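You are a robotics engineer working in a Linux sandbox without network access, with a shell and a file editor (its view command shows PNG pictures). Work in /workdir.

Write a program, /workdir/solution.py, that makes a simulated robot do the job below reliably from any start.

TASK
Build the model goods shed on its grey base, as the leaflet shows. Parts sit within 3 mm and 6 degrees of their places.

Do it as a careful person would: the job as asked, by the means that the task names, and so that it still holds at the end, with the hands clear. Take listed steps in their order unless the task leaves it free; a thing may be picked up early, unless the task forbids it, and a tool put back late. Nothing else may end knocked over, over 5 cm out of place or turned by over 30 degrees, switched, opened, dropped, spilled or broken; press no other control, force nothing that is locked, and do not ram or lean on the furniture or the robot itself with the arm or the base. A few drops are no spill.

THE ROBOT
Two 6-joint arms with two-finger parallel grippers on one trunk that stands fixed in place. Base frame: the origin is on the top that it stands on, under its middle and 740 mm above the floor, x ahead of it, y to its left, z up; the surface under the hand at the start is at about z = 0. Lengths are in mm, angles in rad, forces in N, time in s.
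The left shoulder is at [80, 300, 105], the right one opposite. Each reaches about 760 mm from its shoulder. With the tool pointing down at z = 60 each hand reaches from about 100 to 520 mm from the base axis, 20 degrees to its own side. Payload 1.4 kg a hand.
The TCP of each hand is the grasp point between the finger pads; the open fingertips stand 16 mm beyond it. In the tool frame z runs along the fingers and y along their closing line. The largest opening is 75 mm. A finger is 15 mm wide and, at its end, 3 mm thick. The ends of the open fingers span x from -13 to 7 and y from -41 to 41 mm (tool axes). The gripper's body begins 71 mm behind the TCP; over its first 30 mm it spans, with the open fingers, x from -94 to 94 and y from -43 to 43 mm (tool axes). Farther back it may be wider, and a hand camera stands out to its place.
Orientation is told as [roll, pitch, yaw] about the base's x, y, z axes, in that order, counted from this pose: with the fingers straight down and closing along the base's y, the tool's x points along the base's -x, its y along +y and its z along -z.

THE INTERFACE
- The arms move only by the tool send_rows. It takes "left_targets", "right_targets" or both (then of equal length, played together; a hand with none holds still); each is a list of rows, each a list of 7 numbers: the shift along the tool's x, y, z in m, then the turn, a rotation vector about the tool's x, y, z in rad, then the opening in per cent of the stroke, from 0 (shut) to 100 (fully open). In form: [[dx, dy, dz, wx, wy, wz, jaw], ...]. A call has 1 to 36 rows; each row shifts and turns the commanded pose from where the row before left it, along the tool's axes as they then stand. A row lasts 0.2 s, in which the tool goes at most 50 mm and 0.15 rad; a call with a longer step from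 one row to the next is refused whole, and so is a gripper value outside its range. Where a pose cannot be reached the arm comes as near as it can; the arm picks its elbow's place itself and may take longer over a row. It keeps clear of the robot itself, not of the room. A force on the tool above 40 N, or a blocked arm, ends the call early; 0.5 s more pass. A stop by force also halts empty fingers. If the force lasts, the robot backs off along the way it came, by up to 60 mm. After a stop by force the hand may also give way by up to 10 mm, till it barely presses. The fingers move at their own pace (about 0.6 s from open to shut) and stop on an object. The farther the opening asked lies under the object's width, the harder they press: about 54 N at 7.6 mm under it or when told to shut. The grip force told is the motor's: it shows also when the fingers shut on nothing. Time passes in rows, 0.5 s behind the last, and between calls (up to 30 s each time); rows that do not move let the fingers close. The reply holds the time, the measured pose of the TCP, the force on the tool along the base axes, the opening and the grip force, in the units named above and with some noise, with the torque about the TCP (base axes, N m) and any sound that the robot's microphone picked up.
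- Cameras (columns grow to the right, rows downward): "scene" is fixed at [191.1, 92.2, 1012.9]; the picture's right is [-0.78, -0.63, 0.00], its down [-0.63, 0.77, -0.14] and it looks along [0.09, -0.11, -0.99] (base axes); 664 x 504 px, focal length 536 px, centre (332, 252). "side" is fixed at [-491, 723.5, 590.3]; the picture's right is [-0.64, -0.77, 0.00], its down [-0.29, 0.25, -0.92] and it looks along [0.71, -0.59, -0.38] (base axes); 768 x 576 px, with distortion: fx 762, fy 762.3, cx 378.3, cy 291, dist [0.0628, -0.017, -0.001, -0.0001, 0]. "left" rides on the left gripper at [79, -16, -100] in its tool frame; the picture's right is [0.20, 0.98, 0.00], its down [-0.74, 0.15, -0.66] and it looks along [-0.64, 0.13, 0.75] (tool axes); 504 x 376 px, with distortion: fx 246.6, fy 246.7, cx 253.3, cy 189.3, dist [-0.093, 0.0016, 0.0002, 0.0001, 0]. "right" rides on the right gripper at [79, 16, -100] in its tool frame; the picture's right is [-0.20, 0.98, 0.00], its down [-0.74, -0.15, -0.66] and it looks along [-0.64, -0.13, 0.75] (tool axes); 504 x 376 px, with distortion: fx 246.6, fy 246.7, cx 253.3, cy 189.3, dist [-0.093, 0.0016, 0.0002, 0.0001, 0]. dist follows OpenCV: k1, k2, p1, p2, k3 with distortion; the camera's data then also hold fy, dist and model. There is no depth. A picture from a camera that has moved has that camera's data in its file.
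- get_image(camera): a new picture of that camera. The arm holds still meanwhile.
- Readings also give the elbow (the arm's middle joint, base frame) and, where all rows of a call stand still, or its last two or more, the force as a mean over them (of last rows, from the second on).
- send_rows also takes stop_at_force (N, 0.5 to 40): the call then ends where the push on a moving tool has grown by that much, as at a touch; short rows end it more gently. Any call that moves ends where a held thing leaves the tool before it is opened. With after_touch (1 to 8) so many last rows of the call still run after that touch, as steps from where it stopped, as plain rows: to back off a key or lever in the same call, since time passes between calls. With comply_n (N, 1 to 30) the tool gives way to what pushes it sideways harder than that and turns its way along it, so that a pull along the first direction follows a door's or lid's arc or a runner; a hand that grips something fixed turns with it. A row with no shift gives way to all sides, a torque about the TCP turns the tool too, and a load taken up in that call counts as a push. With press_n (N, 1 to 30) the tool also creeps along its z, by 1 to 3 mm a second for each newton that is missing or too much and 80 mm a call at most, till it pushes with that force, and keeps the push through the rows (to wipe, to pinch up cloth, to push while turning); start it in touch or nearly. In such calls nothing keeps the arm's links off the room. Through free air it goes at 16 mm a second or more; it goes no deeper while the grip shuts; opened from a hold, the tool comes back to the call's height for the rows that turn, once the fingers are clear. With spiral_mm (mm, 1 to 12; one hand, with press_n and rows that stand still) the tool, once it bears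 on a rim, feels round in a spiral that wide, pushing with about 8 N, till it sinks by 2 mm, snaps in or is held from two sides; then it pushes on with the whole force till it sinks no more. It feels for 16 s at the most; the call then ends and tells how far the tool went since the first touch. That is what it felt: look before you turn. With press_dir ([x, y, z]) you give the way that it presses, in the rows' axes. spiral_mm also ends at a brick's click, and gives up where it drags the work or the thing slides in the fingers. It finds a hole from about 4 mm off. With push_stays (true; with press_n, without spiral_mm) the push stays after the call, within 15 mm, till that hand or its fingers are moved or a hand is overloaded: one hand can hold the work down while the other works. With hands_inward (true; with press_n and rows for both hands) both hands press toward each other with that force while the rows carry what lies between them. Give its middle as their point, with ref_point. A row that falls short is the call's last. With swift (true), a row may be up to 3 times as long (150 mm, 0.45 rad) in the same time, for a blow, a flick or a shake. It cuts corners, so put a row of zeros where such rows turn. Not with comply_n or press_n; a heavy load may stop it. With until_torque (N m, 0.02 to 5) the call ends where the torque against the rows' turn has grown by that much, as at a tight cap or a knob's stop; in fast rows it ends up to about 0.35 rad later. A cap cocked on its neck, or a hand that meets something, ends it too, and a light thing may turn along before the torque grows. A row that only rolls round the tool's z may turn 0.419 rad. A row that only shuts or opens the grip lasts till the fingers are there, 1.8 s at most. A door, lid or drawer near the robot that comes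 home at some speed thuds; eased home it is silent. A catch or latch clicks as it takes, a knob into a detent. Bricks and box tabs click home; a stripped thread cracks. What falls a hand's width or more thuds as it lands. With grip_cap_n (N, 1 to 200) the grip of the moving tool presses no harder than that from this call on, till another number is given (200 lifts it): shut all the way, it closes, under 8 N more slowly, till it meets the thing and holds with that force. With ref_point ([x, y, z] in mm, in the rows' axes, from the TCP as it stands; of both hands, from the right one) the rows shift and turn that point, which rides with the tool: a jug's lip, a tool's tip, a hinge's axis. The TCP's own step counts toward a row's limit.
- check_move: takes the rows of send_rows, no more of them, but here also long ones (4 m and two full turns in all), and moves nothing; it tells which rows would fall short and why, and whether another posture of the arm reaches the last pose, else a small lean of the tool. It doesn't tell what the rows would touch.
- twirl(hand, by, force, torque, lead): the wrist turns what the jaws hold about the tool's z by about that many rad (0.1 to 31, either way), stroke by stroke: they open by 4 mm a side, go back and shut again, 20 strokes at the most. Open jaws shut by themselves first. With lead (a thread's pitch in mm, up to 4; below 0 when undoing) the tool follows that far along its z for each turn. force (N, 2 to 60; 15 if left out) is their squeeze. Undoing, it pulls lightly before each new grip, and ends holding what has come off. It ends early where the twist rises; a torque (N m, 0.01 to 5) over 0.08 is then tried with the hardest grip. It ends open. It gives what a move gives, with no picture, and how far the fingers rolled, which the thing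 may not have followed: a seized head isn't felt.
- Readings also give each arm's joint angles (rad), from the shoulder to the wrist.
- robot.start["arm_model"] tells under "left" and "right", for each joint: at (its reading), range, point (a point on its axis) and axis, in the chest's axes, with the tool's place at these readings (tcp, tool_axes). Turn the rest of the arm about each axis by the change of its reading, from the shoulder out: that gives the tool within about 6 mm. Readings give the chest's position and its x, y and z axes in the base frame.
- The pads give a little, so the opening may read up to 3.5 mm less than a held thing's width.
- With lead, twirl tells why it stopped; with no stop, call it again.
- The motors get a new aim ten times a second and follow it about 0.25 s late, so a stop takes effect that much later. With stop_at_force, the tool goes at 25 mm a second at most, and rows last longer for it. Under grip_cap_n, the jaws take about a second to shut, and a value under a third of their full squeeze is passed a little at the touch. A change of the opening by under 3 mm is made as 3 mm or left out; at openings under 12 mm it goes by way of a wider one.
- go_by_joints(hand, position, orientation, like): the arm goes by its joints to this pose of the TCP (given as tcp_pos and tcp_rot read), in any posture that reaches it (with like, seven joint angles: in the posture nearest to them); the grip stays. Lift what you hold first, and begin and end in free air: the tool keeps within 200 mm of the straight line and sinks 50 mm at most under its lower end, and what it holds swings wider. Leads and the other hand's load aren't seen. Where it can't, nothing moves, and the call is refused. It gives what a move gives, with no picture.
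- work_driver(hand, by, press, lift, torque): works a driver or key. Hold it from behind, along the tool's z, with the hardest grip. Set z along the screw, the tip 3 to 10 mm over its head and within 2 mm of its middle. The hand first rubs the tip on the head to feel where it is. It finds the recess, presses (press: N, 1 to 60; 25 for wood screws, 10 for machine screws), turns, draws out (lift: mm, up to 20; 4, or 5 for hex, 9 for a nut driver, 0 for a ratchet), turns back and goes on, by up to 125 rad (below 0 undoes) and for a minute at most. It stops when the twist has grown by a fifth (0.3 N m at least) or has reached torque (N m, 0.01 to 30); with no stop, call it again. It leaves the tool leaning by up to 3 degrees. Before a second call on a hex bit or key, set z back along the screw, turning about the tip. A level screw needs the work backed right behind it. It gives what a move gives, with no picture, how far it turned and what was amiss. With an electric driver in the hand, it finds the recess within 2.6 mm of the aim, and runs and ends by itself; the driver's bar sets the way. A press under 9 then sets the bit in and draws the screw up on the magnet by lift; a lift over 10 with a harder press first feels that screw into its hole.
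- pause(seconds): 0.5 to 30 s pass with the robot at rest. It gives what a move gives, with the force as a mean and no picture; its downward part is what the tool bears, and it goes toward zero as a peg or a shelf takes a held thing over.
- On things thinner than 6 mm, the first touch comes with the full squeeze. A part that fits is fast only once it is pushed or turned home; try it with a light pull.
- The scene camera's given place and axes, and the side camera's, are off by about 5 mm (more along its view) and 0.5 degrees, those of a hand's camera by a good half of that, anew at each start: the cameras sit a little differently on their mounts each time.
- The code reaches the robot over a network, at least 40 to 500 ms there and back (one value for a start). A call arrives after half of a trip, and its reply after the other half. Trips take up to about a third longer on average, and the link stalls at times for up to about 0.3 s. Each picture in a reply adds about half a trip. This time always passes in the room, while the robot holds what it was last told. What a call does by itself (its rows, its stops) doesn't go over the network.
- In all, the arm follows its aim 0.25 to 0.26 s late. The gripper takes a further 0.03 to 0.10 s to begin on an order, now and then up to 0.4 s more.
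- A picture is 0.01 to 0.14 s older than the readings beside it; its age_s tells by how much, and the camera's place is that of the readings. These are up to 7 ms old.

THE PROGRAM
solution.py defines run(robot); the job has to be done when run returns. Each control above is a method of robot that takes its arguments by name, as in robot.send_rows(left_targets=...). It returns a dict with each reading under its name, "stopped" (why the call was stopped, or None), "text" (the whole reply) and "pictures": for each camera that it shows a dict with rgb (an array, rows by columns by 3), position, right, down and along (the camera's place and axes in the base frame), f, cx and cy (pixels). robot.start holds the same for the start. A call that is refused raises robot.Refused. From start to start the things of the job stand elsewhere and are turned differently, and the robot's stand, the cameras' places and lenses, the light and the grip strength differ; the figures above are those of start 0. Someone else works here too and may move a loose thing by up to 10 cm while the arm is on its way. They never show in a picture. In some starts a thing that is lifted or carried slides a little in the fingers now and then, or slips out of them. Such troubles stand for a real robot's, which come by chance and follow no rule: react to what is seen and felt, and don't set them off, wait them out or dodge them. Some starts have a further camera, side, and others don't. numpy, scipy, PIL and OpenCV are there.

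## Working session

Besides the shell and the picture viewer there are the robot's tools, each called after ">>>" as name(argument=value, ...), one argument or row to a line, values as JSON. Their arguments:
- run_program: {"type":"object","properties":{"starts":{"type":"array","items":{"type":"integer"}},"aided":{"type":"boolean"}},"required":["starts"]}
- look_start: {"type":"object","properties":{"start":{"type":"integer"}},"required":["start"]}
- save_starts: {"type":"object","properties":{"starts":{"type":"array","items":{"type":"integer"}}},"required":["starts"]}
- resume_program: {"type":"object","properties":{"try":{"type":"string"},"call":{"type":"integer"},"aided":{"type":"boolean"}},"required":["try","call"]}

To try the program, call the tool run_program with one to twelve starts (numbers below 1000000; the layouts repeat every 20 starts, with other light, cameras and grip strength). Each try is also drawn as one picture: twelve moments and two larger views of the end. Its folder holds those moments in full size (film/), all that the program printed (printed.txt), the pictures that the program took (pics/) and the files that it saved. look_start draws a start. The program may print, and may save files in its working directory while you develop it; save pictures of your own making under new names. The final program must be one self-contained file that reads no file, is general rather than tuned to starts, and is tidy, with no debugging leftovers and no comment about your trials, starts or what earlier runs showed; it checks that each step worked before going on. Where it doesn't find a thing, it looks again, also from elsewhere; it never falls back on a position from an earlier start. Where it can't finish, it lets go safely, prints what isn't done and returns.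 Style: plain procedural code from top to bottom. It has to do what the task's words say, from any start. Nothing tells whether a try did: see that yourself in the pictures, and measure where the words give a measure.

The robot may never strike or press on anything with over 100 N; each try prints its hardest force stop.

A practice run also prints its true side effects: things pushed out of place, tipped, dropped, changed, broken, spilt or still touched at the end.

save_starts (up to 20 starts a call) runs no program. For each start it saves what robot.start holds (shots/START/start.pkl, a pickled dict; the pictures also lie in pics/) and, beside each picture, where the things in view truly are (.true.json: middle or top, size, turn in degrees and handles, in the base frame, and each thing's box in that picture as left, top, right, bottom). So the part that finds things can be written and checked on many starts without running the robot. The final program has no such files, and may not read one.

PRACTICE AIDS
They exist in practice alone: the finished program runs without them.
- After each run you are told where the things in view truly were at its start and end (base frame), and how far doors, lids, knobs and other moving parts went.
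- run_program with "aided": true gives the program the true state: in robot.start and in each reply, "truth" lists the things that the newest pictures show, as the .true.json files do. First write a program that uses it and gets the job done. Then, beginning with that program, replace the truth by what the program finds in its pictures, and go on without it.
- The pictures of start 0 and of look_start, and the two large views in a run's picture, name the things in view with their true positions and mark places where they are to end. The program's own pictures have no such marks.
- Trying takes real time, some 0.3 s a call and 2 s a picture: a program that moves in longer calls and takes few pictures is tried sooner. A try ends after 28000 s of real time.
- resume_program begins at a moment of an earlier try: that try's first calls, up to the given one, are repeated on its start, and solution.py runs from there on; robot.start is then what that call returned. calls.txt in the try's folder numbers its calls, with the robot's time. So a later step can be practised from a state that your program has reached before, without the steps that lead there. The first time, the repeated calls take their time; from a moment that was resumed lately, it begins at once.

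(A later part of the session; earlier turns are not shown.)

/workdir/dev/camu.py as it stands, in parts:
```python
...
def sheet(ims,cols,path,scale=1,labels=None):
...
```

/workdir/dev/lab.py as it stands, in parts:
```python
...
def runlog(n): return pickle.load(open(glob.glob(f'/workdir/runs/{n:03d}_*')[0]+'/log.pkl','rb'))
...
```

```bash
cd /workdir; cat dev/lab.py dev/expl.py dev/bundle.py; cat dev/par.json
```

```text
import glob,pickle,json,sys,time,os
for _f in ['a_math','b_shapes','d_vision']: exec(open(f'/workdir/dev/src/{_f}.py').read())
import kin
from camu import sheet,start
np.set_printoptions(precision=2,suppress=True,linewidth=200)
PAR=dict(sx=-10.5,sp=68.,sy=40.,sw=17.,sd=14.,bx=204.,by=124.,bz=20.,stx0=-64.,stx1=-24.,sty0=-58.,sty1=-49.,stz=1.5,
 rx=84.,ry=138.,rz=16.,rh=18.,qx=165.,qy=172.,qoy=0.,qz=16.,
 pw=16.,ph=75.,core=8.,coret=8.,rib=4.,ribt=3.,
 pl=59.,pt=6.,pz=61.,gl=71.,gs=64.,gz=92.,gn=6.,gd=12.,
 f0=5.,f1=5.5,f2=6.,f3=8.,t0=2.5,t1=6.,t2=12.,t3=22.,k0=-3.,k1=-18.,k2=-35.,fz=16.,i0=0.,i1=0.,i2=0.,i3=0.,
 z1=0.,z2=-18.,z3=-50.,k3=-75.,ml=330.,mw=645.,
 rl=164.,rw=56.,re=3.,rr=42.,rgw=7.,rgz=47.,rgb=40.,cx=50.,cw=29.,cv=23.,cz=52.,ci=2.5,cf=42.,bl=152.,bw=10.,bh=15.)
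if os.path.exists('/workdir/dev/par.json'): PAR.update(json.load(open('/workdir/dev/par.json')))
def forms(P,only=None):
    g=type('g',(),P);F={}
    def base():
        socks=[(g.sx+i*g.sp-g.sw/2,g.sx+i*g.sp+g.sw/2,j*g.sy-g.sw/2,j*g.sy+g.sw/2) for i in(-1,0,1) for j in(-1,1)]
        return pierced((-g.bx/2,g.bx/2),(-g.by/2,g.by/2),(0,g.bz),socks,g.bz-g.sd,'stone')+[box((g.stx0,g.stx1),(g.sty0,g.sty1),(g.bz,g.bz+g.stz),'step')]
    def prack(): return pierced((-g.rx/2,g.rx/2),(-g.ry/2,g.ry/2),(0,g.rz),[(x-g.rh/2,x+g.rh/2,y-g.rh/2,y+g.rh/2) for x in(-25,25) for y in(-48,0,48)],4,'rack')
    def qrack(): return [box((-g.qx/2,g.qx/2),(g.qoy-g.qy/2,g.qoy+g.qy/2),(0,g.qz),'rack')]
    def post():
        w=g.pw/2;S=[block(g.pw,g.pw,(0,14),'post'),block(g.core,g.core,(14,g.ph-5),'post'),solid([(a*c/2,b*c/2,z) for a in(-1,1) for b in(-1,1) for c,z in((g.core,g.ph-5),(g.coret,g.ph))],'post')]
        for a in(-1,1):
            for b in(-1,1): S.append(solid([(a*x,b*y,z) for r,z in((g.rib,14),(g.rib,g.ph-5),(g.ribt,g.ph)) for x in(w,w-r) for y in(w,w-r)],'post'))
        return S
    def panel(): return [block(g.pl,g.pt,(0,g.pz),'cream','brick')]
    def window(): return panel()+[block(30,9,(20,48),'joinery')]
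    def door(): return panel()+[block(38,11,(0,48),'joinery')]
    def gable(face='brick'):
        h=g.gl/2
        return [plate([(-h,0),(h,0),(h,g.gs),(-h,g.gs),(g.gn,g.gz-g.gd),(-g.gn,g.gz-g.gd)],g.pt,'cream',face)]+[plate([(a*h,g.gs),(a*g.gn,g.gz),(a*g.gn,g.gs)],g.pt,'cream',face) for a in(-1,1)]
    def partition(): return gable('plaster')
    def beam(): return [block(g.bl,g.bw,(0,g.bh),'beam')]
    def roof():
        S=[solid([(x,a*y,z) for x in(-g.rl/2,g.rl/2) for y,z in((g.rw,g.re),(g.rw-2,0),(0,g.rr),(0,g.rr-4))],'slate') for a in(-1,1)]
        for x0,x1 in((-g.rl/2,-g.cx-g.cw/2),(-g.cx+g.cw/2,g.cx-g.cw/2),(g.cx+g.cw/2,g.rl/2)):
            S.append(solid([(x,a*y,z) for x in(x0,x1) for a in(-1,1) for y,z in((g.rgw,g.rgb-5),(g.rgw,g.rgb),(g.rgw/2,g.rgz))],'ridge'))
        for a in(-1,1): S+=pierced((a*g.cx-g.cw/2,a*g.cx+g.cw/2),(-g.cv/2,g.cv/2),(33,g.cz),[(a*g.cx-g.cw/2+g.ci,a*g.cx+g.cw/2-g.ci,-g.cv/2+g.ci,g.cv/2-g.ci)],g.cf,'lead')
        return S
    def finger(s):
        R=[(g.fz,g.f0,g.k0,g.i0,g.t0),(g.z1,g.f1,g.k1,g.i1,g.t1),(g.z2,g.f2,g.k2,g.i2,g.t2),(g.z3,g.f3,g.k3,g.i3,g.t3),(-62,g.f3,-90,g.i3,g.t3)]
        return [solid([(x,s*y,z) for z,f,k,i,t in R[n:n+2] for x in(f,k) for y in(i,t)],'finger') for n in range(4)]+[box((-90,g.f3+1),sorted((-s*60,s*g.t3)),(-100,-60),'finger')]
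    def finger0(): return finger(-1)
    def finger1(): return finger(1)
    def mat(): return [block(g.ml,g.mw,(-0.2,0),'mat')]
    for k,f in list(locals().items()):
        if callable(f) and k not in('g','finger') and (only is None or k in only): F[k]=shape(f(),4.0 if k=='mat' else 1.5)
    for k in('finger0','finger1'):
        if k in F: m=F[k]['points'][:,2]>-45;F[k]['points']=F[k]['points'][m];F[k]['ways']=F[k]['ways'][m]
    return F
KIND={'goods shed base':'base','grooved timber post':'post','door panel':'door','window panel':'window','plain brick panel':'panel','plastered partition':'partition','brick gable':'gable','ridge beam':'beam','slate roof':'roof'}
def world(truth,F):
    FRAMES.clear();K={}
    for i,t in enumerate(truth):
        k=KIND[t['name']];n=f'{k}{i}';K[n]=k
        put(n,at(*t['centre'][:2],t['foot_top_z'][0],t['yaw']*DEG),spread(.6,.6,.02,.02,.02,.5) if k in('base','roof','beam') else spread(.5,.5,.02,.1,.1,.5),form=F[k])
    x,y=truth[1]['centre'][0]+25,truth[1]['centre'][1]-48
    for n,T in(('prack',at(x,y)),('qrack',at(x+45,y+450)),('mat',at(x+100,y+220))): put(n,T,spread(.3,.3,.02,.02,.02,.1) if n=='prack' else spread(3,3,.02,.02,.02,.1),form=F[n]);K[n]=n
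    return K
def hand(l,F,K,mount=None):
    h=l['hand'];T=kin.read(l['read'],h);o=l['read'][h+'_opening']
    put(h,T,spread(6,6,6,3,3,3));put('cam',inverse(T)@camera_pose(l['pic']) if mount is None else mount,spread(2,2,2,.2,.2,.2),h)
    for i,s in enumerate((-1,1)): put(f'finger{i}',at(0,s*o/2),spread(.01,.3,.01,.01,.01,.01),h,F[f'finger{i}']);K[f'finger{i}']=f'finger{i}'
    return make_view('cam',l['pic'])
def overlay(view,names,s=2,crop=None,gam=0.7):
    im=(255*(view['rgb']/255)**gam).astype(np.uint8);im=cv2.resize(im,None,fx=s,fy=s,interpolation=cv2.INTER_CUBIC)
    e=expected_edges(view,names)
    if len(e['index']):
        px,_=edge_pixels(view,e,[]);m,w=measure(view,e,px,2.5)
        for p,a,b in zip(px,m,w): cv2.circle(im,tuple(int(round(v*16)) for v in (p+.5)*s-.5),14,(0,255,0) if abs(a)<1 and b>.3 else (255,255,0) if b>.3 else (255,0,255),-1,cv2.LINE_AA,4)
    return im if crop is None else im[int(crop[2]*s):int(crop[3]*s),int(crop[0]*s):int(crop[1]*s)]
def runlog(n): return pickle.load(open(glob.glob(f'/workdir/runs/{n:03d}_*')[0]+'/log.pkl','rb'))
def truth_of(s): return json.load(open(f'/workdir/shots/{s%20}/pics/000_scene.true.json'))['things']
def rect(pic,C,T,ax,ra,rb,off,s=8,gam=0.6,grid=10):
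    """view of the plane of thing pose T spanned by axes ax=(a,b); b is up"""
    a=np.arange(ra[0],ra[1],1/s);b=np.arange(rb[1],rb[0],-1/s);A,B=np.meshgrid(a,b);P=np.full((A.size,3),float(off));P[:,ax[0]]=A.ravel();P[:,ax[1]]=B.ravel()
    v=make_view('x',pic);m=project(v,apply(inverse(C)@T,P)).astype(np.float32).reshape(*A.shape,2)
    im=(255*(cv2.remap(pic['rgb'],m[...,0],m[...,1],cv2.INTER_CUBIC)/255.)**gam).astype(np.uint8)
    for x in range(-200,201,grid):
        for y in range(-200,201,grid): cv2.circle(im,(int((x-ra[0])*s),int((rb[1]-y)*s)),2 if x==0 or y==0 else 1,(0,255,255),-1)
    return im
from kin import *
from camu import campose,Kof
import json,pickle
S={}
def tool(yaw,tilt,roll=0): return Rz(np.radians(yaw))@Ry(-np.radians(tilt))@Rx(np.radians(roll))@R0
def begin(robot):
    S['robot']=robot;S['r']=robot.start;S['log']=[]
    for h in SG:
        T=read(robot.start,h);S[h,'X']=inv(fk(h,q_of(h,robot.start['arm_model'][h]['at'])))@campose(robot.start['pictures'][h]);S[h,'jaw']=100
        P=mk(tool(0,10),[390,295*SG[h],150])
        robot.go_by_joints(hand=h,position=[float(x) for x in P[:3,3]],orientation=[float(x) for x in R2rpy(P[:3,:3])]);S[h]=P
def send(h,Ts,jaw=None,hold=2,**kw):
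    if jaw is not None:S[h,'jaw']=jaw
    rows=[]
    for T in Ts:
        rows+=rows_between(S[h],T,S[h,'jaw'],45,0.14);S[h]=T
    rows+=[[0,0,0,0,0,0,S[h,'jaw']]]*hold
    for i in range(0,len(rows),36):
        r=S['robot'].send_rows(**{h+'_targets':rows[i:i+36]},**kw)
        if r['stopped'] or 'reach' in r['text']:
            print('STOP',r['stopped'],[l[50:] for l in r['text'].split('\n') if 'reach' in l])
            P=read(r,h);S[h]=P
            try: r=S['robot'].go_by_joints(hand=h,position=r[h+'_tcp_pos'],orientation=r[h+'_tcp_rot'])
            except Exception as e: print('resync',e)
            break
    S['r']=r;return r
def jpath(h,A,B):
    a,b=ik(h,A),ik(h,B);n=max(1,int(np.abs(b-a).max()/0.07)+1)
    return [fk(h,a+(b-a)*i/n) for i in range(1,n+1)]
def lifted(h,T,z=150):
    if T[2,3]>=z: return T
    U=T.copy();U[2,3]=z
    for k in range(40):
        if margin(h,ik(h,U))>0.02: return U
        az=np.arctan2(U[1,3]-300*SG[h],U[0,3]-60);U[:3,:3]=Rz(az)@Ry(-0.03)@Rz(-az)@U[:3,:3]
    raise Exception('lift')
def goto(h,T,jaw=None):
    A=lifted(h,S[h]);B=lifted(h,T)
    return send(h,[A]+jpath(h,A,B)+[T],jaw)
def viewpose(h,X,P,yaw,tilt,dist,uv=(252,110),roll=0):
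    R=tool(yaw,tilt,roll);d=np.array([(uv[0]-253)/246.6,(uv[1]-189)/246.6,1]);d=d/np.linalg.norm(d)*dist
    return mk(R,np.array(P)-R@(X[:3,3]+X[:3,:3]@d))
def snap(h,tag):
    r=S['robot'].get_image(camera=h);p=r['pictures'][h]
    S['log'].append(dict(tag=tag,hand=h,pic=p,read={k:v for k,v in S['r'].items() if k not in('pictures','text')},cmd=S.get(h),truth=r.get('truth')))
    return p
def view(h,tag,P,yaw,tilt,dist,uv=(252,110),roll=0,zmin=60):
    T=viewpose(h,S[h,'X'],P,yaw,tilt,dist,uv,roll);m=margin(h,ik(h,T))
    if m<0.02 or T[2,3]<zmin: print('skip',tag,round(m,2),T[:3,3].round());return
    goto(h,T);snap(h,tag)
def end():
    pickle.dump(S['log'],open('log.pkl','wb'))
def grip_pts(h):
    P=[[x,y,z] for x in(-13,7) for y in(-41,41) for z in(16,0)]+[[x,y,-35] for x in(-50,7) for y in(-65,-38,38,65)]
    P+=[[x,y,z] for x in(-94,-45,10) for y in(-94,-47,0,47,94) for z in(-71,-101)]+[[79+a,-16*SG[h]+b,-90] for a in(-20,20) for b in(-20,20)]+[[-130,0,-200],[-130,0,-270]]
    return np.array(P,float)
def clearance(h,T):
    P=grip_pts(h)@T[:3,:3].T+T[:3,3];c=P[:,2].min()
    for t in S['robot'].start['truth']:
        Q=(P-t['centre'])@Rz(np.radians(t['yaw']));c=min(c,np.linalg.norm(np.maximum(np.abs(Q)-np.array(t['size'])/2,0),axis=1).min())
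    o='left' if h=='right' else 'right';Q=np.r_[grip_pts(o),S.get('held',np.zeros((0,3)))]@S[o][:3,:3].T+S[o][:3,3]
    c=min(c,np.linalg.norm(P[:,None]-Q,axis=2).min()-12,np.hypot(P[:,0]-60,P[:,1]-300*SG[h]).min()-85,np.hypot(P[:,0],P[:,1]).min()-70)
    A,u,v=S['leaf'];n=np.cross(u,v);Q=(P-A)@np.c_[u,v,n]
    c=min(c,np.linalg.norm(np.maximum(np.abs(Q-[210,150,-50])-[210,150,50],0),axis=1).min())
    return c
def look(h,tag,P,az,el,dist,clear=22,zmin=30):
    rng=np.random.default_rng(0);best=None;P=np.array(P,float)
    want=np.array([np.cos(np.radians(az))*np.cos(np.radians(el)),np.sin(np.radians(az))*np.cos(np.radians(el)),-np.sin(np.radians(el))])
    x=None
    for k in range(2500):
        if x is None or k<1200: y=np.array([rng.uniform(-180,180),rng.uniform(-40,80),rng.uniform(-50,50),dist*rng.uniform(1,1.6),rng.uniform(130,380),rng.uniform(60,130)])
        else: y=x+rng.normal(size=6)*[6,5,5,8,15,8];y[3]=max(y[3],dist);y[4]=np.clip(y[4],130,380);y[5]=np.clip(y[5],60,130)
        T=viewpose(h,S[h,'X'],P,y[0],y[1],y[3],y[4:6],y[2]);d=P-(T@S[h,'X'])[:3,3]
        cost=np.degrees(np.arccos(d@want/np.linalg.norm(d)))+60*(y[3]/dist-1)+abs(y[4]-252)/15+abs(y[2])/10
        if best is not None and cost>best[0]: continue
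        if margin(h,ik(h,T))<0.06 or T[2,3]<zmin or clearance(h,T)<clear: continue
        try: U=lifted(h,T)
        except Exception: continue
        if min(clearance(h,mk(T[:3,:3],T[:3,3]*(1-s)+U[:3,3]*s)) for s in(0.3,0.6,1))<clear-5: continue
        best=(cost,T);x=y
    if best is None: print('none',tag);return
    goto(h,best[1]);snap(h,tag)

def settle(h,T,n=2):
    for i in range(n):
        M=read(S['r'],h);send(h,[mk(T[:3,:3]@M[:3,:3].T@S[h][:3,:3],S[h][:3,3]+T[:3,3]-M[:3,3])])
def pick(h,P,yaw,tilt,jaw=50,up=70):
    T=mk(tool(yaw,tilt),P);U=T.copy();U[2,3]+=40
    goto(h,U,jaw);settle(h,U);snap(h,'pre');C=S[h].copy();C[2,3]-=40;send(h,[C]);settle(h,T,1);snap(h,'at')
    r=send(h,[],0,hold=8,grip_cap_n=20);print('opening',r[h+'_opening'],r[h+'_grip_force']);snap(h,'shut')
    C=S[h].copy();S['back']=C.copy();C[2,3]+=up
    if margin(h,ik(h,C))<0.02: C[2,3]-=up/2
    send(h,[C]);snap(h,'held')
def home(h): goto(h,mk(tool(0,10),[330,400*SG[h],150]))
def setleaf(A,B):
    A=np.array(A,float);B=np.array(B,float);u=(B-A)/np.linalg.norm(B-A);n=np.array([-u[1],u[0],0]);S['leaf']=(A,u,n*0.5+np.array([0,0,0.866]))
from lab import *
from scipy.spatial import cKDTree
def bundle(items,K,pars,things_free,iters=4,reach=(4,3,2.5,2.5),verbose=True,sig=3.):
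    """items: dicts with setup() -> view, names, own (free frame names), state kept in item['state']"""
    for it in range(iters):
        F=forms(PAR)
        for n,k in K.items():
            if n in FRAMES: FRAMES[n]['form']=F[k]
        kinds=set(K.values());D={}
        for p in pars:
            G=forms({**PAR,p:PAR[p]+0.05},kinds)
            for k in kinds:
                if G[k]['planes'].shape!=F[k]['planes'].shape or np.abs(G[k]['planes']-F[k]['planes']).max()>1e-9:
                    a=np.c_[F[k]['points'],10*np.abs(F[k]['ways'])];_,j=cKDTree(np.c_[G[k]['points'],10*np.abs(G[k]['ways'])]).query(a)
                    d=G[k]['points'][j]-F[k]['points'];w=G[k]['ways'][j];d-=w*(d*w).sum(1)[:,None];d[np.linalg.norm(d,axis=1)>0.3]=0;D[p,k]=d/0.05
        trees={k:cKDTree(F[k]['points']) for k in kinds}
        n=len(pars)+6*len(things_free);H=np.eye(n)*0;b=np.zeros(n);H[:len(pars),:len(pars)]=np.eye(len(pars))/sig**2;tot=[]
        for i,t in enumerate(things_free):
            f=FRAMES[t];f.setdefault('T0',f['T'].copy());s=slice(len(pars)+6*i,len(pars)+6*i+6);I=np.linalg.inv(f['cov']);H[s,s]+=I;b[s]-=I@offset(f['T0'],f['T'])
        for item in items:
            v,names,own=item['setup'](F);prior=[FRAMES[o]['T'].copy() for o in own]
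            if 'state' in item:
                for o,T in zip(own,item['state']): FRAMES[o]['T']=T
            else: search(v,names,own[:1],np.random.default_rng(0))
            fit(v,names,own,prior);item['state']=[FRAMES[o]['T'] for o in own]
            e=expected_edges(v,names)
            if not len(e['index']): continue
            px,mv=edge_pixels(v,e,own+things_free);rc=reach[min(it,len(reach)-1)];m,w=measure(v,e,px,rc);J=np.einsum('nc,nck->nk',e['across'],mv);Jp=np.zeros((len(m),len(pars)))
            for i,nm in enumerate(names):
                s=np.flatnonzero(e['index']==i)
                if not len(s): continue
                sub={k:(x if k=='names' else x[s]) for k,x in e.items()};g=np.einsum('nc,nck->nk',sub['across'],edge_pixels(v,sub,[nm])[1])[:,:3];j=trees[K[nm]].query(sub['points'])[1]
                for q,p in enumerate(pars):
                    if (p,K[nm]) in D: Jp[s,q]=(g*D[p,K[nm]][j]).sum(1)
            W=w**2/(1+(m/(rc*0.5))**2)**2/0.6**2;no=6*len(own);Jo=J[:,:no];Js=np.c_[Jp,J[:,no:]]
            A=(Jo.T*W)@Jo;ro=Jo.T@(W*m)
            for k,o in enumerate(own):
                I=np.linalg.inv(FRAMES[o]['cov']);A[6*k:6*k+6,6*k:6*k+6]+=I;ro[6*k:6*k+6]-=I@offset(prior[k],FRAMES[o]['T'])
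            B=(Js.T*W)@Jo;Ai=np.linalg.inv(A);H+=(Js.T*W)@Js-B@Ai@B.T;b+=Js.T@(W*m)-B@Ai@ro;tot.append(np.abs(m[w>.3]))
        x=np.linalg.solve(H,b);sd=np.sqrt(np.diag(np.linalg.inv(H)))
        for q,p in enumerate(pars): PAR[p]=round(float(PAR[p]+x[q]),3)
        for i,t in enumerate(things_free): FRAMES[t]['T']=FRAMES[t]['T']@nudge(x[len(pars)+6*i:len(pars)+6*i+6])
        tot=np.concatenate(tot);print('it',it,'median miss',np.median(tot).round(3),len(tot),flush=True)
    if verbose: print(' '.join(f'{p}={PAR[p]:.2f}({sd[q]:.2f})' for q,p in enumerate(pars)))
def save(): json.dump(PAR,open('/workdir/dev/par.json','w'))
{"sx": -9.861, "sp": 68.094, "sy": 40.098, "sw": 16.262, "sd": 14.0, "bx": 204.011, "by": 124.363, "bz": 16.496, "stx0": -63.736, "stx1": -23.639, "sty0": -58.271, "sty1": -48.449, "stz": 1.5, "rx": 84.054, "ry": 136.213, "rz": 12.944, "rh": 17.896, "qx": 164.116, "qy": 169.707, "qoy": 0.0, "qz": 12.833, "pw": 15.824, "ph": 73.835, "core": 10.55, "coret": 8.178, "rib": 4.555, "ribt": 2.994, "pl": 56.855, "pt": 6.091, "pz": 59.821, "gl": 69.311, "gs": 70.722, "gz": 91.342, "gn": 5.584, "gd": 12.172, "f0": 7.222, "f1": 7.513, "f2": 7.503, "f3": 7.617, "t0": 2.404, "t1": 4.55, "t2": 7.034, "t3": 25.214, "k0": -3.508, "k1": -15.579, "k2": -28.085, "fz": 13.637, "i0": -0.252, "i1": -0.276, "i2": 0.611, "i3": 3.225, "z1": 0.238, "z2": -13.506, "z3": -57.689, "k3": -68.132, "ml": 326.002, "mw": 639.405, "rl": 165.443, "rw": 57.068, "re": 0.705, "rr": 41.107, "rgw": 7.372, "rgz": 44.35, "rgb": 35.426, "cx": 48.815, "cw": 28.18, "cv": 22.143, "cz": 49.994, "ci": 3.546, "cf": 42.0, "bl": 150.483, "bw": 10.288, "bh": 9.229}
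```

View /workdir/start0/pics/000_scene.png

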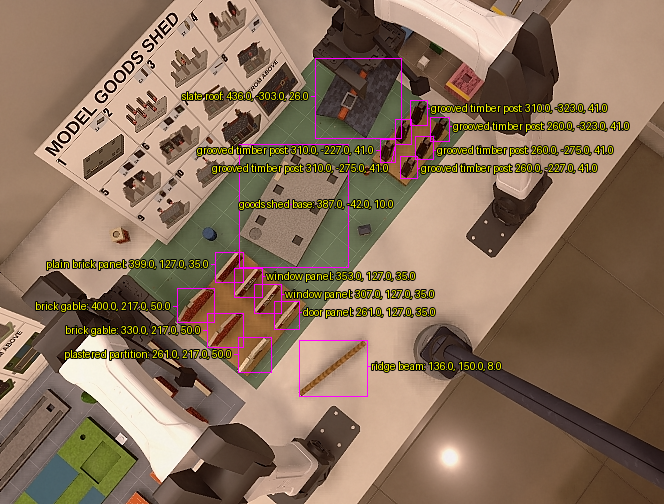

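View /workdir/start0/pics/000_side.png

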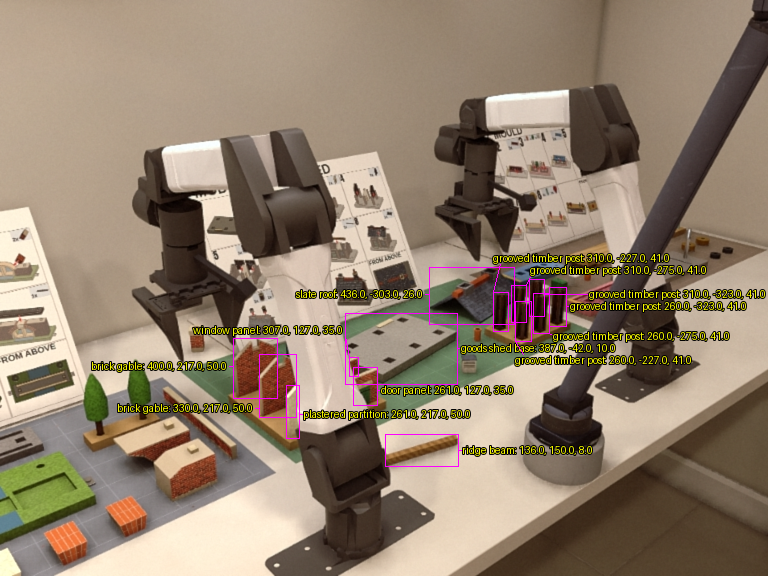

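```bash
cd /workdir; cat dev/t3.py dev/camu.py; cat solution.py; ls runs; ls runs/006*/ runs/006*/pics | head -80; cat shots/0/pics/000_scene.true.json | head -60
```

```text
from bundle import *
F=forms(PAR);K=world(truth_of(16),F);items=[];W=[n for n in things()]
def mount(run,h,s):
    d=start(16) if s==16 else None
    return None
MT={}
def mk(l,run):
    def setup(F):
        for h in('left','right'): FRAMES.pop(h,None)
        v=hand(l,F,K);key=(run,l['hand'])
        if key not in MT:
            T=FRAMES[l['hand']]['T'];FRAMES[l['hand']]['T']=at(0,0,900)@T;P=FRAMES['cam']['T'];search(v,['finger0','finger1'],['cam'],np.random.default_rng(0));fit(v,['finger0','finger1'],['cam'],[P]);MT[key]=FRAMES['cam']['T'];FRAMES[l['hand']]['T']=T
        FRAMES['cam']['T']=MT[key]
        return v,W,[l['hand']]
    return dict(setup=setup,l=l,run=run)
L=runlog(4);items+=[mk(l,4) for l in L[2:]]
L=runlog(5);items+=[mk(L[i],5) for i in(12,13,26,27,28,30,31,32,33,34,35,36,37)]
L=runlog(6);items+=[mk(L[i],6) for i in(11,13,14)]
PAR.update(ml=330,mw=645,bh=15)
pars='sx sp sy sw bx by bz stx0 stx1 sty0 sty1 rx ry rz rh qx qy qz pw ph core coret rib ribt pl pt pz gl gs gz gn gd ml mw rl rw re rr rgw rgz rgb cx cw cv cz ci bl bw bh'.split()
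if __name__=='__main__':
    bundle(items,K,pars,W,7,(6,5,4,3,2.5),sig=1.5);save()
    for n in W: print(n,where(n)[:3,3],round(yaw_of(where(n))/DEG,2),end='; ')
    F=forms(PAR);ims=[]
    for it in items:
        v,n,o=it['setup'](F);T0=FRAMES[o[0]]['T'];FRAMES[o[0]]['T']=it['state'][0];it['C']=where('cam');it['T0']=T0;ims.append(overlay(v,n,1,(40,460,0,230)))
    sheet(ims[:20],5,'../v/a.png',0.95)
    pickle.dump(([dict(l=i['l'],C=i['C'],T=i['state'][0],T0=i['T0'],run=i['run']) for i in items],{n:where(n) for n in W}),open('reg.pkl','wb'))
import numpy as np, cv2, json, pickle
from kin import *
def campose(p): 
    R=np.c_[p['right'],p['down'],p['along']];U,_,V=np.linalg.svd(R);return mk(U@V,p['position'])
def Kof(p): return np.array([[p['f'],0,p['cx']],[0,p.get('fy',p['f']),p['cy']],[0,0,1.]]),np.array(p.get('dist',[0]*5),float)
def proj(p,P,C=None):
    C=campose(p) if C is None else C
    X=(np.atleast_2d(P)-C[:3,3])@C[:3,:3];K,d=Kof(p)
    return cv2.projectPoints(X.astype(float),np.zeros(3),np.zeros(3),K,d)[0][:,0]
def ray(p,uv,C=None):
    C=campose(p) if C is None else C
    K,d=Kof(p);n=cv2.undistortPoints(np.array(uv,float).reshape(-1,1,2),K,d)[:,0]
    return C[:3,3],np.c_[n,np.ones(len(n))]@C[:3,:3].T
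def onz(p,uv,z=0,C=None):
    o,d=ray(p,uv,C);return o+d*((z-o[2])/d[:,2])[:,None]
def tri(obs):
    A=np.zeros((3,3));b=np.zeros(3)
    for o,d in obs:
        d=d.ravel()/np.linalg.norm(d);M=np.eye(3)-np.outer(d,d);A+=M;b+=M@o
    return np.linalg.solve(A,b)
def loadpic(path):
    p=json.load(open(path+'.json'));p['rgb']=cv2.imread(path+'.png')[:,:,::-1].copy();return p
def start(s): return pickle.load(open(f'/workdir/shots/{s}/start.pkl','rb'))
def sheet(ims,cols,path,scale=1,labels=None):
    h=max(i.shape[0] for i in ims);w=max(i.shape[1] for i in ims);rows=(len(ims)+cols-1)//cols
    W=np.zeros((int(h*scale)*rows,int(w*scale)*cols,3),np.uint8)
    for k,i in enumerate(ims):
        i=cv2.resize(i,(int(i.shape[1]*scale),int(i.shape[0]*scale)),interpolation=cv2.INTER_CUBIC if scale>1 else cv2.INTER_AREA)
        i=np.ascontiguousarray(i);cv2.putText(i,str(labels[k]) if labels else str(k),(3,14),0,0.5,(255,255,0),1)
        y,x=(k//cols)*int(h*scale),(k%cols)*int(w*scale);W[y:y+i.shape[0],x:x+i.shape[1]]=i
    cv2.imwrite(path,W[:,:,::-1])
import sys; sys.path.insert(0,'/workdir/dev')
from expl import *
def run(robot):
    begin(robot);setleaf([470,257,0],[507,-143,0])
    home('right')
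    goto('left',mk(tool(0,0),[300,130,130]))
    goto('right',mk(tool(90,50),[280,-130,190]));snap('right','grip');snap('side','grip');snap('scene','grip')
    goto('left',mk(tool(-90,0),[300,130,130]));snap('right','grip');snap('side','grip');snap('scene','grip')
    goto('left',mk(tool(70,0),[300,130,130]));snap('right','grip');snap('side','grip')
    for j in (0,10,22,50): send('left',[],j,hold=5);snap('left','jaw')
    snap('right','grip')
    send('left',[],100);home('left')
    # post
    pick('right',[260,-127,75],0,20)
    goto('right',mk(tool(90,25),[290,-30,215]));H=S['right'];snap('right','held')
    off=tool(0,20).T@np.array([0,0,-1.]);S['held']=np.array([off*k for k in(20,45,70)])
    foot=H[:3,3]+H[:3,:3]@(off*62)
    for az,el in((-90,0),(-90,-25),(-45,0)): look('left','foot',foot,az,el,65,clear=15)
    look('left','whole',H[:3,3]+H[:3,:3]@(off*30),-90,0,110,clear=15)
    home('left');B=S['back'].copy();B[:3,3]=[150,-60,76];goto('right',B);send('right',[],60,hold=5);S['held']=np.zeros((0,3));home('right')
    for name,P in (('door',[211,227,60]),('gable',[280,300,72])):
        pick('left',P,-90,10,40,up=80)
        goto('left',mk(tool(0,20),[310,30,215]));H=S['left'];snap('left','held')
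        off=tool(0,10).T@np.array([0,0,-1.]);S['held']=np.array([off*k+[x,0,0] for k in(-10,20,45,70) for x in(-35,0,35,50)])
        c=H[:3,3]+H[:3,:3]@(off*30+[0 if name=='door' else 17,0,0])
        for az,el,d in((90,0,100),(45,0,100),(90,-25,100)): look('right',name,c,az,el,d,clear=15)
        home('right');B=S['back'].copy();B[:3,3]=[130,120,B[2,3]];goto('left',B);send('left',[],60,hold=5);S['held']=np.zeros((0,3));home('left')
    end()
002_start0
003_start1
004_start16
005_start36
006_start36
runs/006_start36/:
calls.txt
film
film.png
log.pkl
pics
printed.txt
solution.py

runs/006_start36/pics:
000_left.json
000_left.png
000_right.json
000_right.png
000_scene.json
000_scene.png
000_side.json
000_side.png
008_right.json
008_right.png
009_side.json
009_side.png
010_scene.json
010_scene.png
013_right.json
013_right.png
014_side.json
014_side.png
015_scene.json
015_scene.png
019_right.json
019_right.png
020_side.json
020_side.png
023_left.json
023_left.png
025_left.json
025_left.png
028_left.json
028_left.png
030_left.json
030_left.png
031_right.json
031_right.png
040_right.json
040_right.png
044_right.json
044_right.png
047_right.json
047_right.png
049_right.json
049_right.png
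052_right.json
052_right.png
055_left.json
055_left.png
067_left.json
067_left.png
070_left.json
070_left.png
073_left.json
073_left.png
075_left.json
075_left.png
078_left.json
078_left.png
089_left.json
089_left.png
092_left.json
092_left.png
094_left.json
094_left.png
097_left.json
097_left.png
101_left.json
101_left.png
{"time_s": 0.0, "things": [{"name": "goods shed base", "centre": [387.0, -42.0, 10.0], "size": [204.0, 124.0, 20.0], "yaw": 100.0, "tilt": 0, "foot_top_z": [0.0, 20.0], "box": [239, 144, 348, 267]}, {"name": "grooved timber post", "centre": [260.0, -227.0, 41.0], "size": [16.0, 16.0, 75.0], "yaw": -90.0, "tilt": 0, "foot_top_z": [4.0, 79.0], "box": [400, 156, 417, 178]}, {"name": "grooved timber post", "centre": [260.0, -275.0, 41.0], "size": [16.0, 16.0, 75.0], "yaw": -90.0, "tilt": 0, "foot_top_z": [4.0, 79.0], "box": [415, 136, 433, 159]}, {"name": "grooved timber post", "centre": [260.0, -323.0, 41.0], "size": [16.0, 16.0, 75.0], "yaw": -90.0, "tilt": 0, "foot_top_z": [4.0, 79.0], "box": [430, 117, 449, 141]}, {"name": "grooved timber post", "centre": [310.0, -227.0, 41.0], "size": [16.0, 16.0, 75.0], "yaw": -90.0, "tilt": 0, "foot_top_z": [4.0, 79.0], "box": [380, 139, 395, 162]}, {"name": "grooved timber post", "centre": [310.0, -275.0, 41.0], "size": [16.0, 16.0, 75.0], "yaw": -90.0, "tilt": 0, "foot_top_z": [4.0, 79.0], "box": [395, 119, 411, 144]}, {"name": "grooved timber post", "centre": [310.0, -323.0, 41.0], "size": [16.0, 16.0, 75.0], "yaw": -90.0, "tilt": 0, "foot_top_z": [4.0, 79.0], "box": [410, 100, 427, 125]}, {"name": "door panel", "centre": [261.0, 127.0, 35.0], "size": [59.0, 11.0, 61.0], "yaw": -90.0, "tilt": 0, "foot_top_z": [4.0, 65.0], "box": [274, 301, 299, 329]}, {"name": "window panel", "centre": [307.0, 127.0, 35.0], "size":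 [59.0, 9.0, 61.0], "yaw": -90.0, "tilt": 0, "foot_top_z": [4.0, 65.0], "box": [254, 284, 281, 313]}, {"name": "window panel", "centre": [353.0, 127.0, 35.0], "size": [59.0, 9.0, 61.0], "yaw": -90.0, "tilt": 0, "foot_top_z": [4.0, 65.0], "box": [234, 268, 262, 297]}, {"name": "plain brick panel", "centre": [399.0, 127.0, 35.0], "size": [59.0, 6.0, 61.0], "yaw": -90.0, "tilt": 0, "foot_top_z": [4.0, 65.0], "box": [215, 252, 243, 282]}, {"name": "plastered partition", "centre": [261.0, 217.0, 50.0], "size": [71.0, 6.0, 92.0], "yaw": -90.0, "tilt": 0, "foot_top_z": [4.0, 96.0], "box": [238, 337, 271, 372]}, {"name": "brick gable", "centre": [330.0, 217.0, 50.0], "size": [71.0, 6.0, 92.0], "yaw": -90.0, "tilt": 0, "foot_top_z": [4.0, 96.0], "box": [207, 313, 243, 347]}, {"name": "brick gable", "centre": [400.0, 217.0, 50.0], "size": [71.0, 6.0, 92.0], "yaw": -90.0, "tilt": 0, "foot_top_z": [4.0, 96.0], "box": [177, 288, 214, 322]}, {"name": "ridge beam", "centre": [136.0, 150.0, 8.0], "size": [152.0, 10.0, 15.0], "yaw": 77.0, "tilt": 0, "foot_top_z": [0.0, 15.0], "box": [299, 340, 367, 396]}, {"name": "slate roof", "centre": [436.0, -303.0, 26.0], "size": [164.0, 112.0, 52.0], "yaw": -77.0, "tilt": 0, "foot_top_z": [0.0, 52.0], "box": [315, 58, 401, 138]}]}
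```

```bash
cd /workdir/dev; cat > t4.py <<'E'
from lab import *
for n in (2,3,4,5,6):
    try: L=runlog(n)
    except Exception as e: print(n,e);continue
    print(n,[(i,l['tag'],l['hand'][0]) for i,l in enumerate(L)])
L=runlog(5)
ims=[(255*(L[i]['pic']['rgb']/255)**0.7).astype(np.uint8)[0:260,60:440] for i in (13,28,29,32,33,34,35,36,37,38,39,26)]
sheet(ims,3,'../v/a.png',1.6,[13,28,29,32,33,34,35,36,37,38,39,26])
E
python t4.py
```

```text
2 [Errno 2] No such file or directory: '/workdir/runs/002_start0/log.pkl'
3 [Errno 2] No such file or directory: '/workdir/runs/003_start1/log.pkl'
4 [(0, 'leaf00', 'l'), (1, 'leaf10', 'l'), (2, 'base', 'l'), (3, 'base', 'l'), (4, 'door', 'l'), (5, 'door', 'l'), (6, 'part', 'l'), (7, 'part', 'l'), (8, 'part', 'l'), (9, 'gab', 'l'), (10, 'gab', 'l'), (11, 'post', 'r'), (12, 'post', 'r'), (13, 'roof', 'r')]
5 [(0, 'leaf060', 'l'), (1, 'leaf0160', 'l'), (2, 'leaf160', 'l'), (3, 'leaf1160', 'l'), (4, 'leaf260', 'l'), (5, 'leaf2160', 'l'), (6, 'leaf0260', 'r'), (7, 'leaf0360', 'r'), (8, 'leaf1260', 'r'), (9, 'leaf1360', 'r'), (10, 'leaf2260', 'r'), (11, 'leaf2360', 'r'), (12, 'door', 'l'), (13, 'door', 'l'), (14, 'door', 'l'), (15, 'door', 'l'), (16, 'part', 'l'), (17, 'part', 'l'), (18, 'gab', 'l'), (19, 'gab', 'l'), (20, 'beam', 'l'), (21, 'beam', 'l'), (22, 'pot', 'l'), (23, 'pot', 'l'), (24, 'chim', 'l'), (25, 'chim', 'l'), (26, 'sock', 'r'), (27, 'sock', 'r'), (28, 'dimple', 'r'), (29, 'dimple', 'r'), (30, 'post', 'r'), (31, 'post', 'r'), (32, 'post', 'r'), (33, 'roof', 'r'), (34, 'roof', 'r'), (35, 'roof', 'r'), (36, 'vent', 'r'), (37, 'vent', 'r'), (38, 'barrel', 'r'), (39, 'barrel', 'r'), (40, 'grip', 'r'), (41, 'grip', 's'), (42, 'grip', 's'), (43, 'grip', 'r'), (44, 'grip', 's'), (45, 'grip', 's'), (46, 'grip', 'r'), (47, 'grip',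 's'), (48, 'grip', 'l')]
6 [(0, 'grip', 'r'), (1, 'grip', 's'), (2, 'grip', 's'), (3, 'grip', 'r'), (4, 'grip', 's'), (5, 'grip', 's'), (6, 'grip', 'r'), (7, 'grip', 's'), (8, 'jaw', 'l'), (9, 'jaw', 'l'), (10, 'jaw', 'l'), (11, 'jaw', 'l'), (12, 'grip', 'r'), (13, 'pre', 'r'), (14, 'at', 'r'), (15, 'shut', 'r'), (16, 'held', 'r'), (17, 'held', 'r'), (18, 'whole', 'l'), (19, 'pre', 'l'), (20, 'at', 'l'), (21, 'shut', 'l'), (22, 'held', 'l'), (23, 'held', 'l'), (24, 'pre', 'l'), (25, 'at', 'l'), (26, 'shut', 'l'), (27, 'held', 'l'), (28, 'held', 'l')]
```

View /workdir/v/a.png

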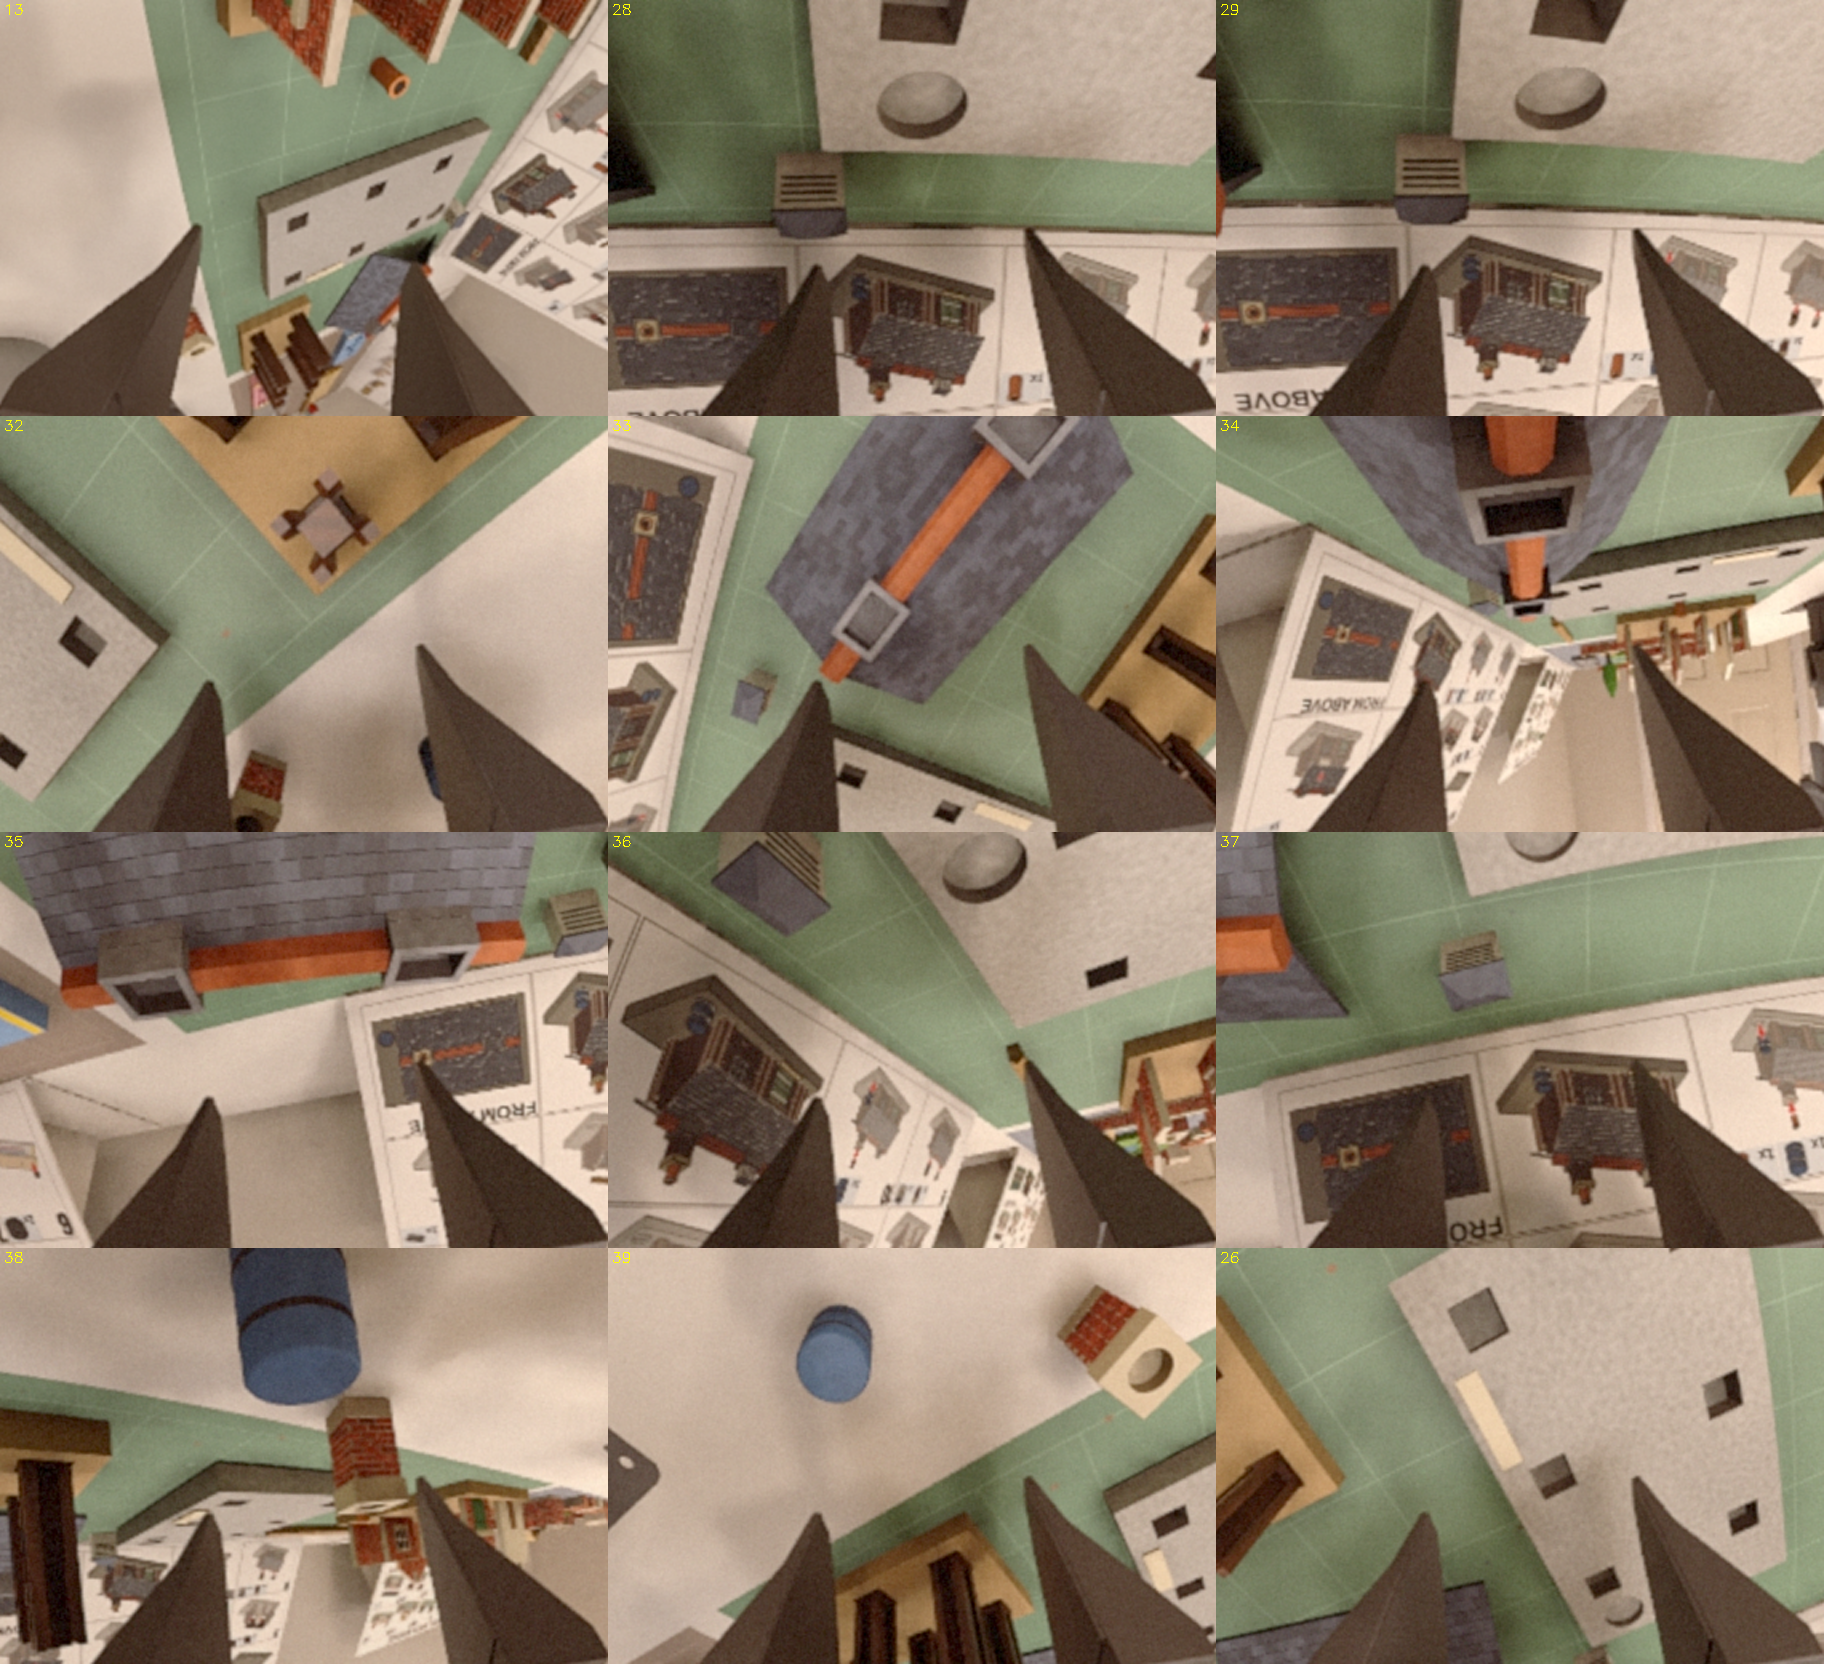

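```bash
cd /workdir/dev; cat > t4.py <<'E'
from lab import *
L5=runlog(5);L6=runlog(6)
g=lambda l:(255*(l['pic']['rgb']/255)**0.6).astype(np.uint8)[0:260,60:440]
ims=[g(L5[i]) for i in (20,21,22,23,24,25)]+[g(L6[i]) for i in (11,17,18,23,27,28)]
sheet(ims,3,'../v/a.png',1.6,[20,21,22,23,24,25,11,17,18,23,27,28])
E
python t4.py
```

```text
(no output)
```

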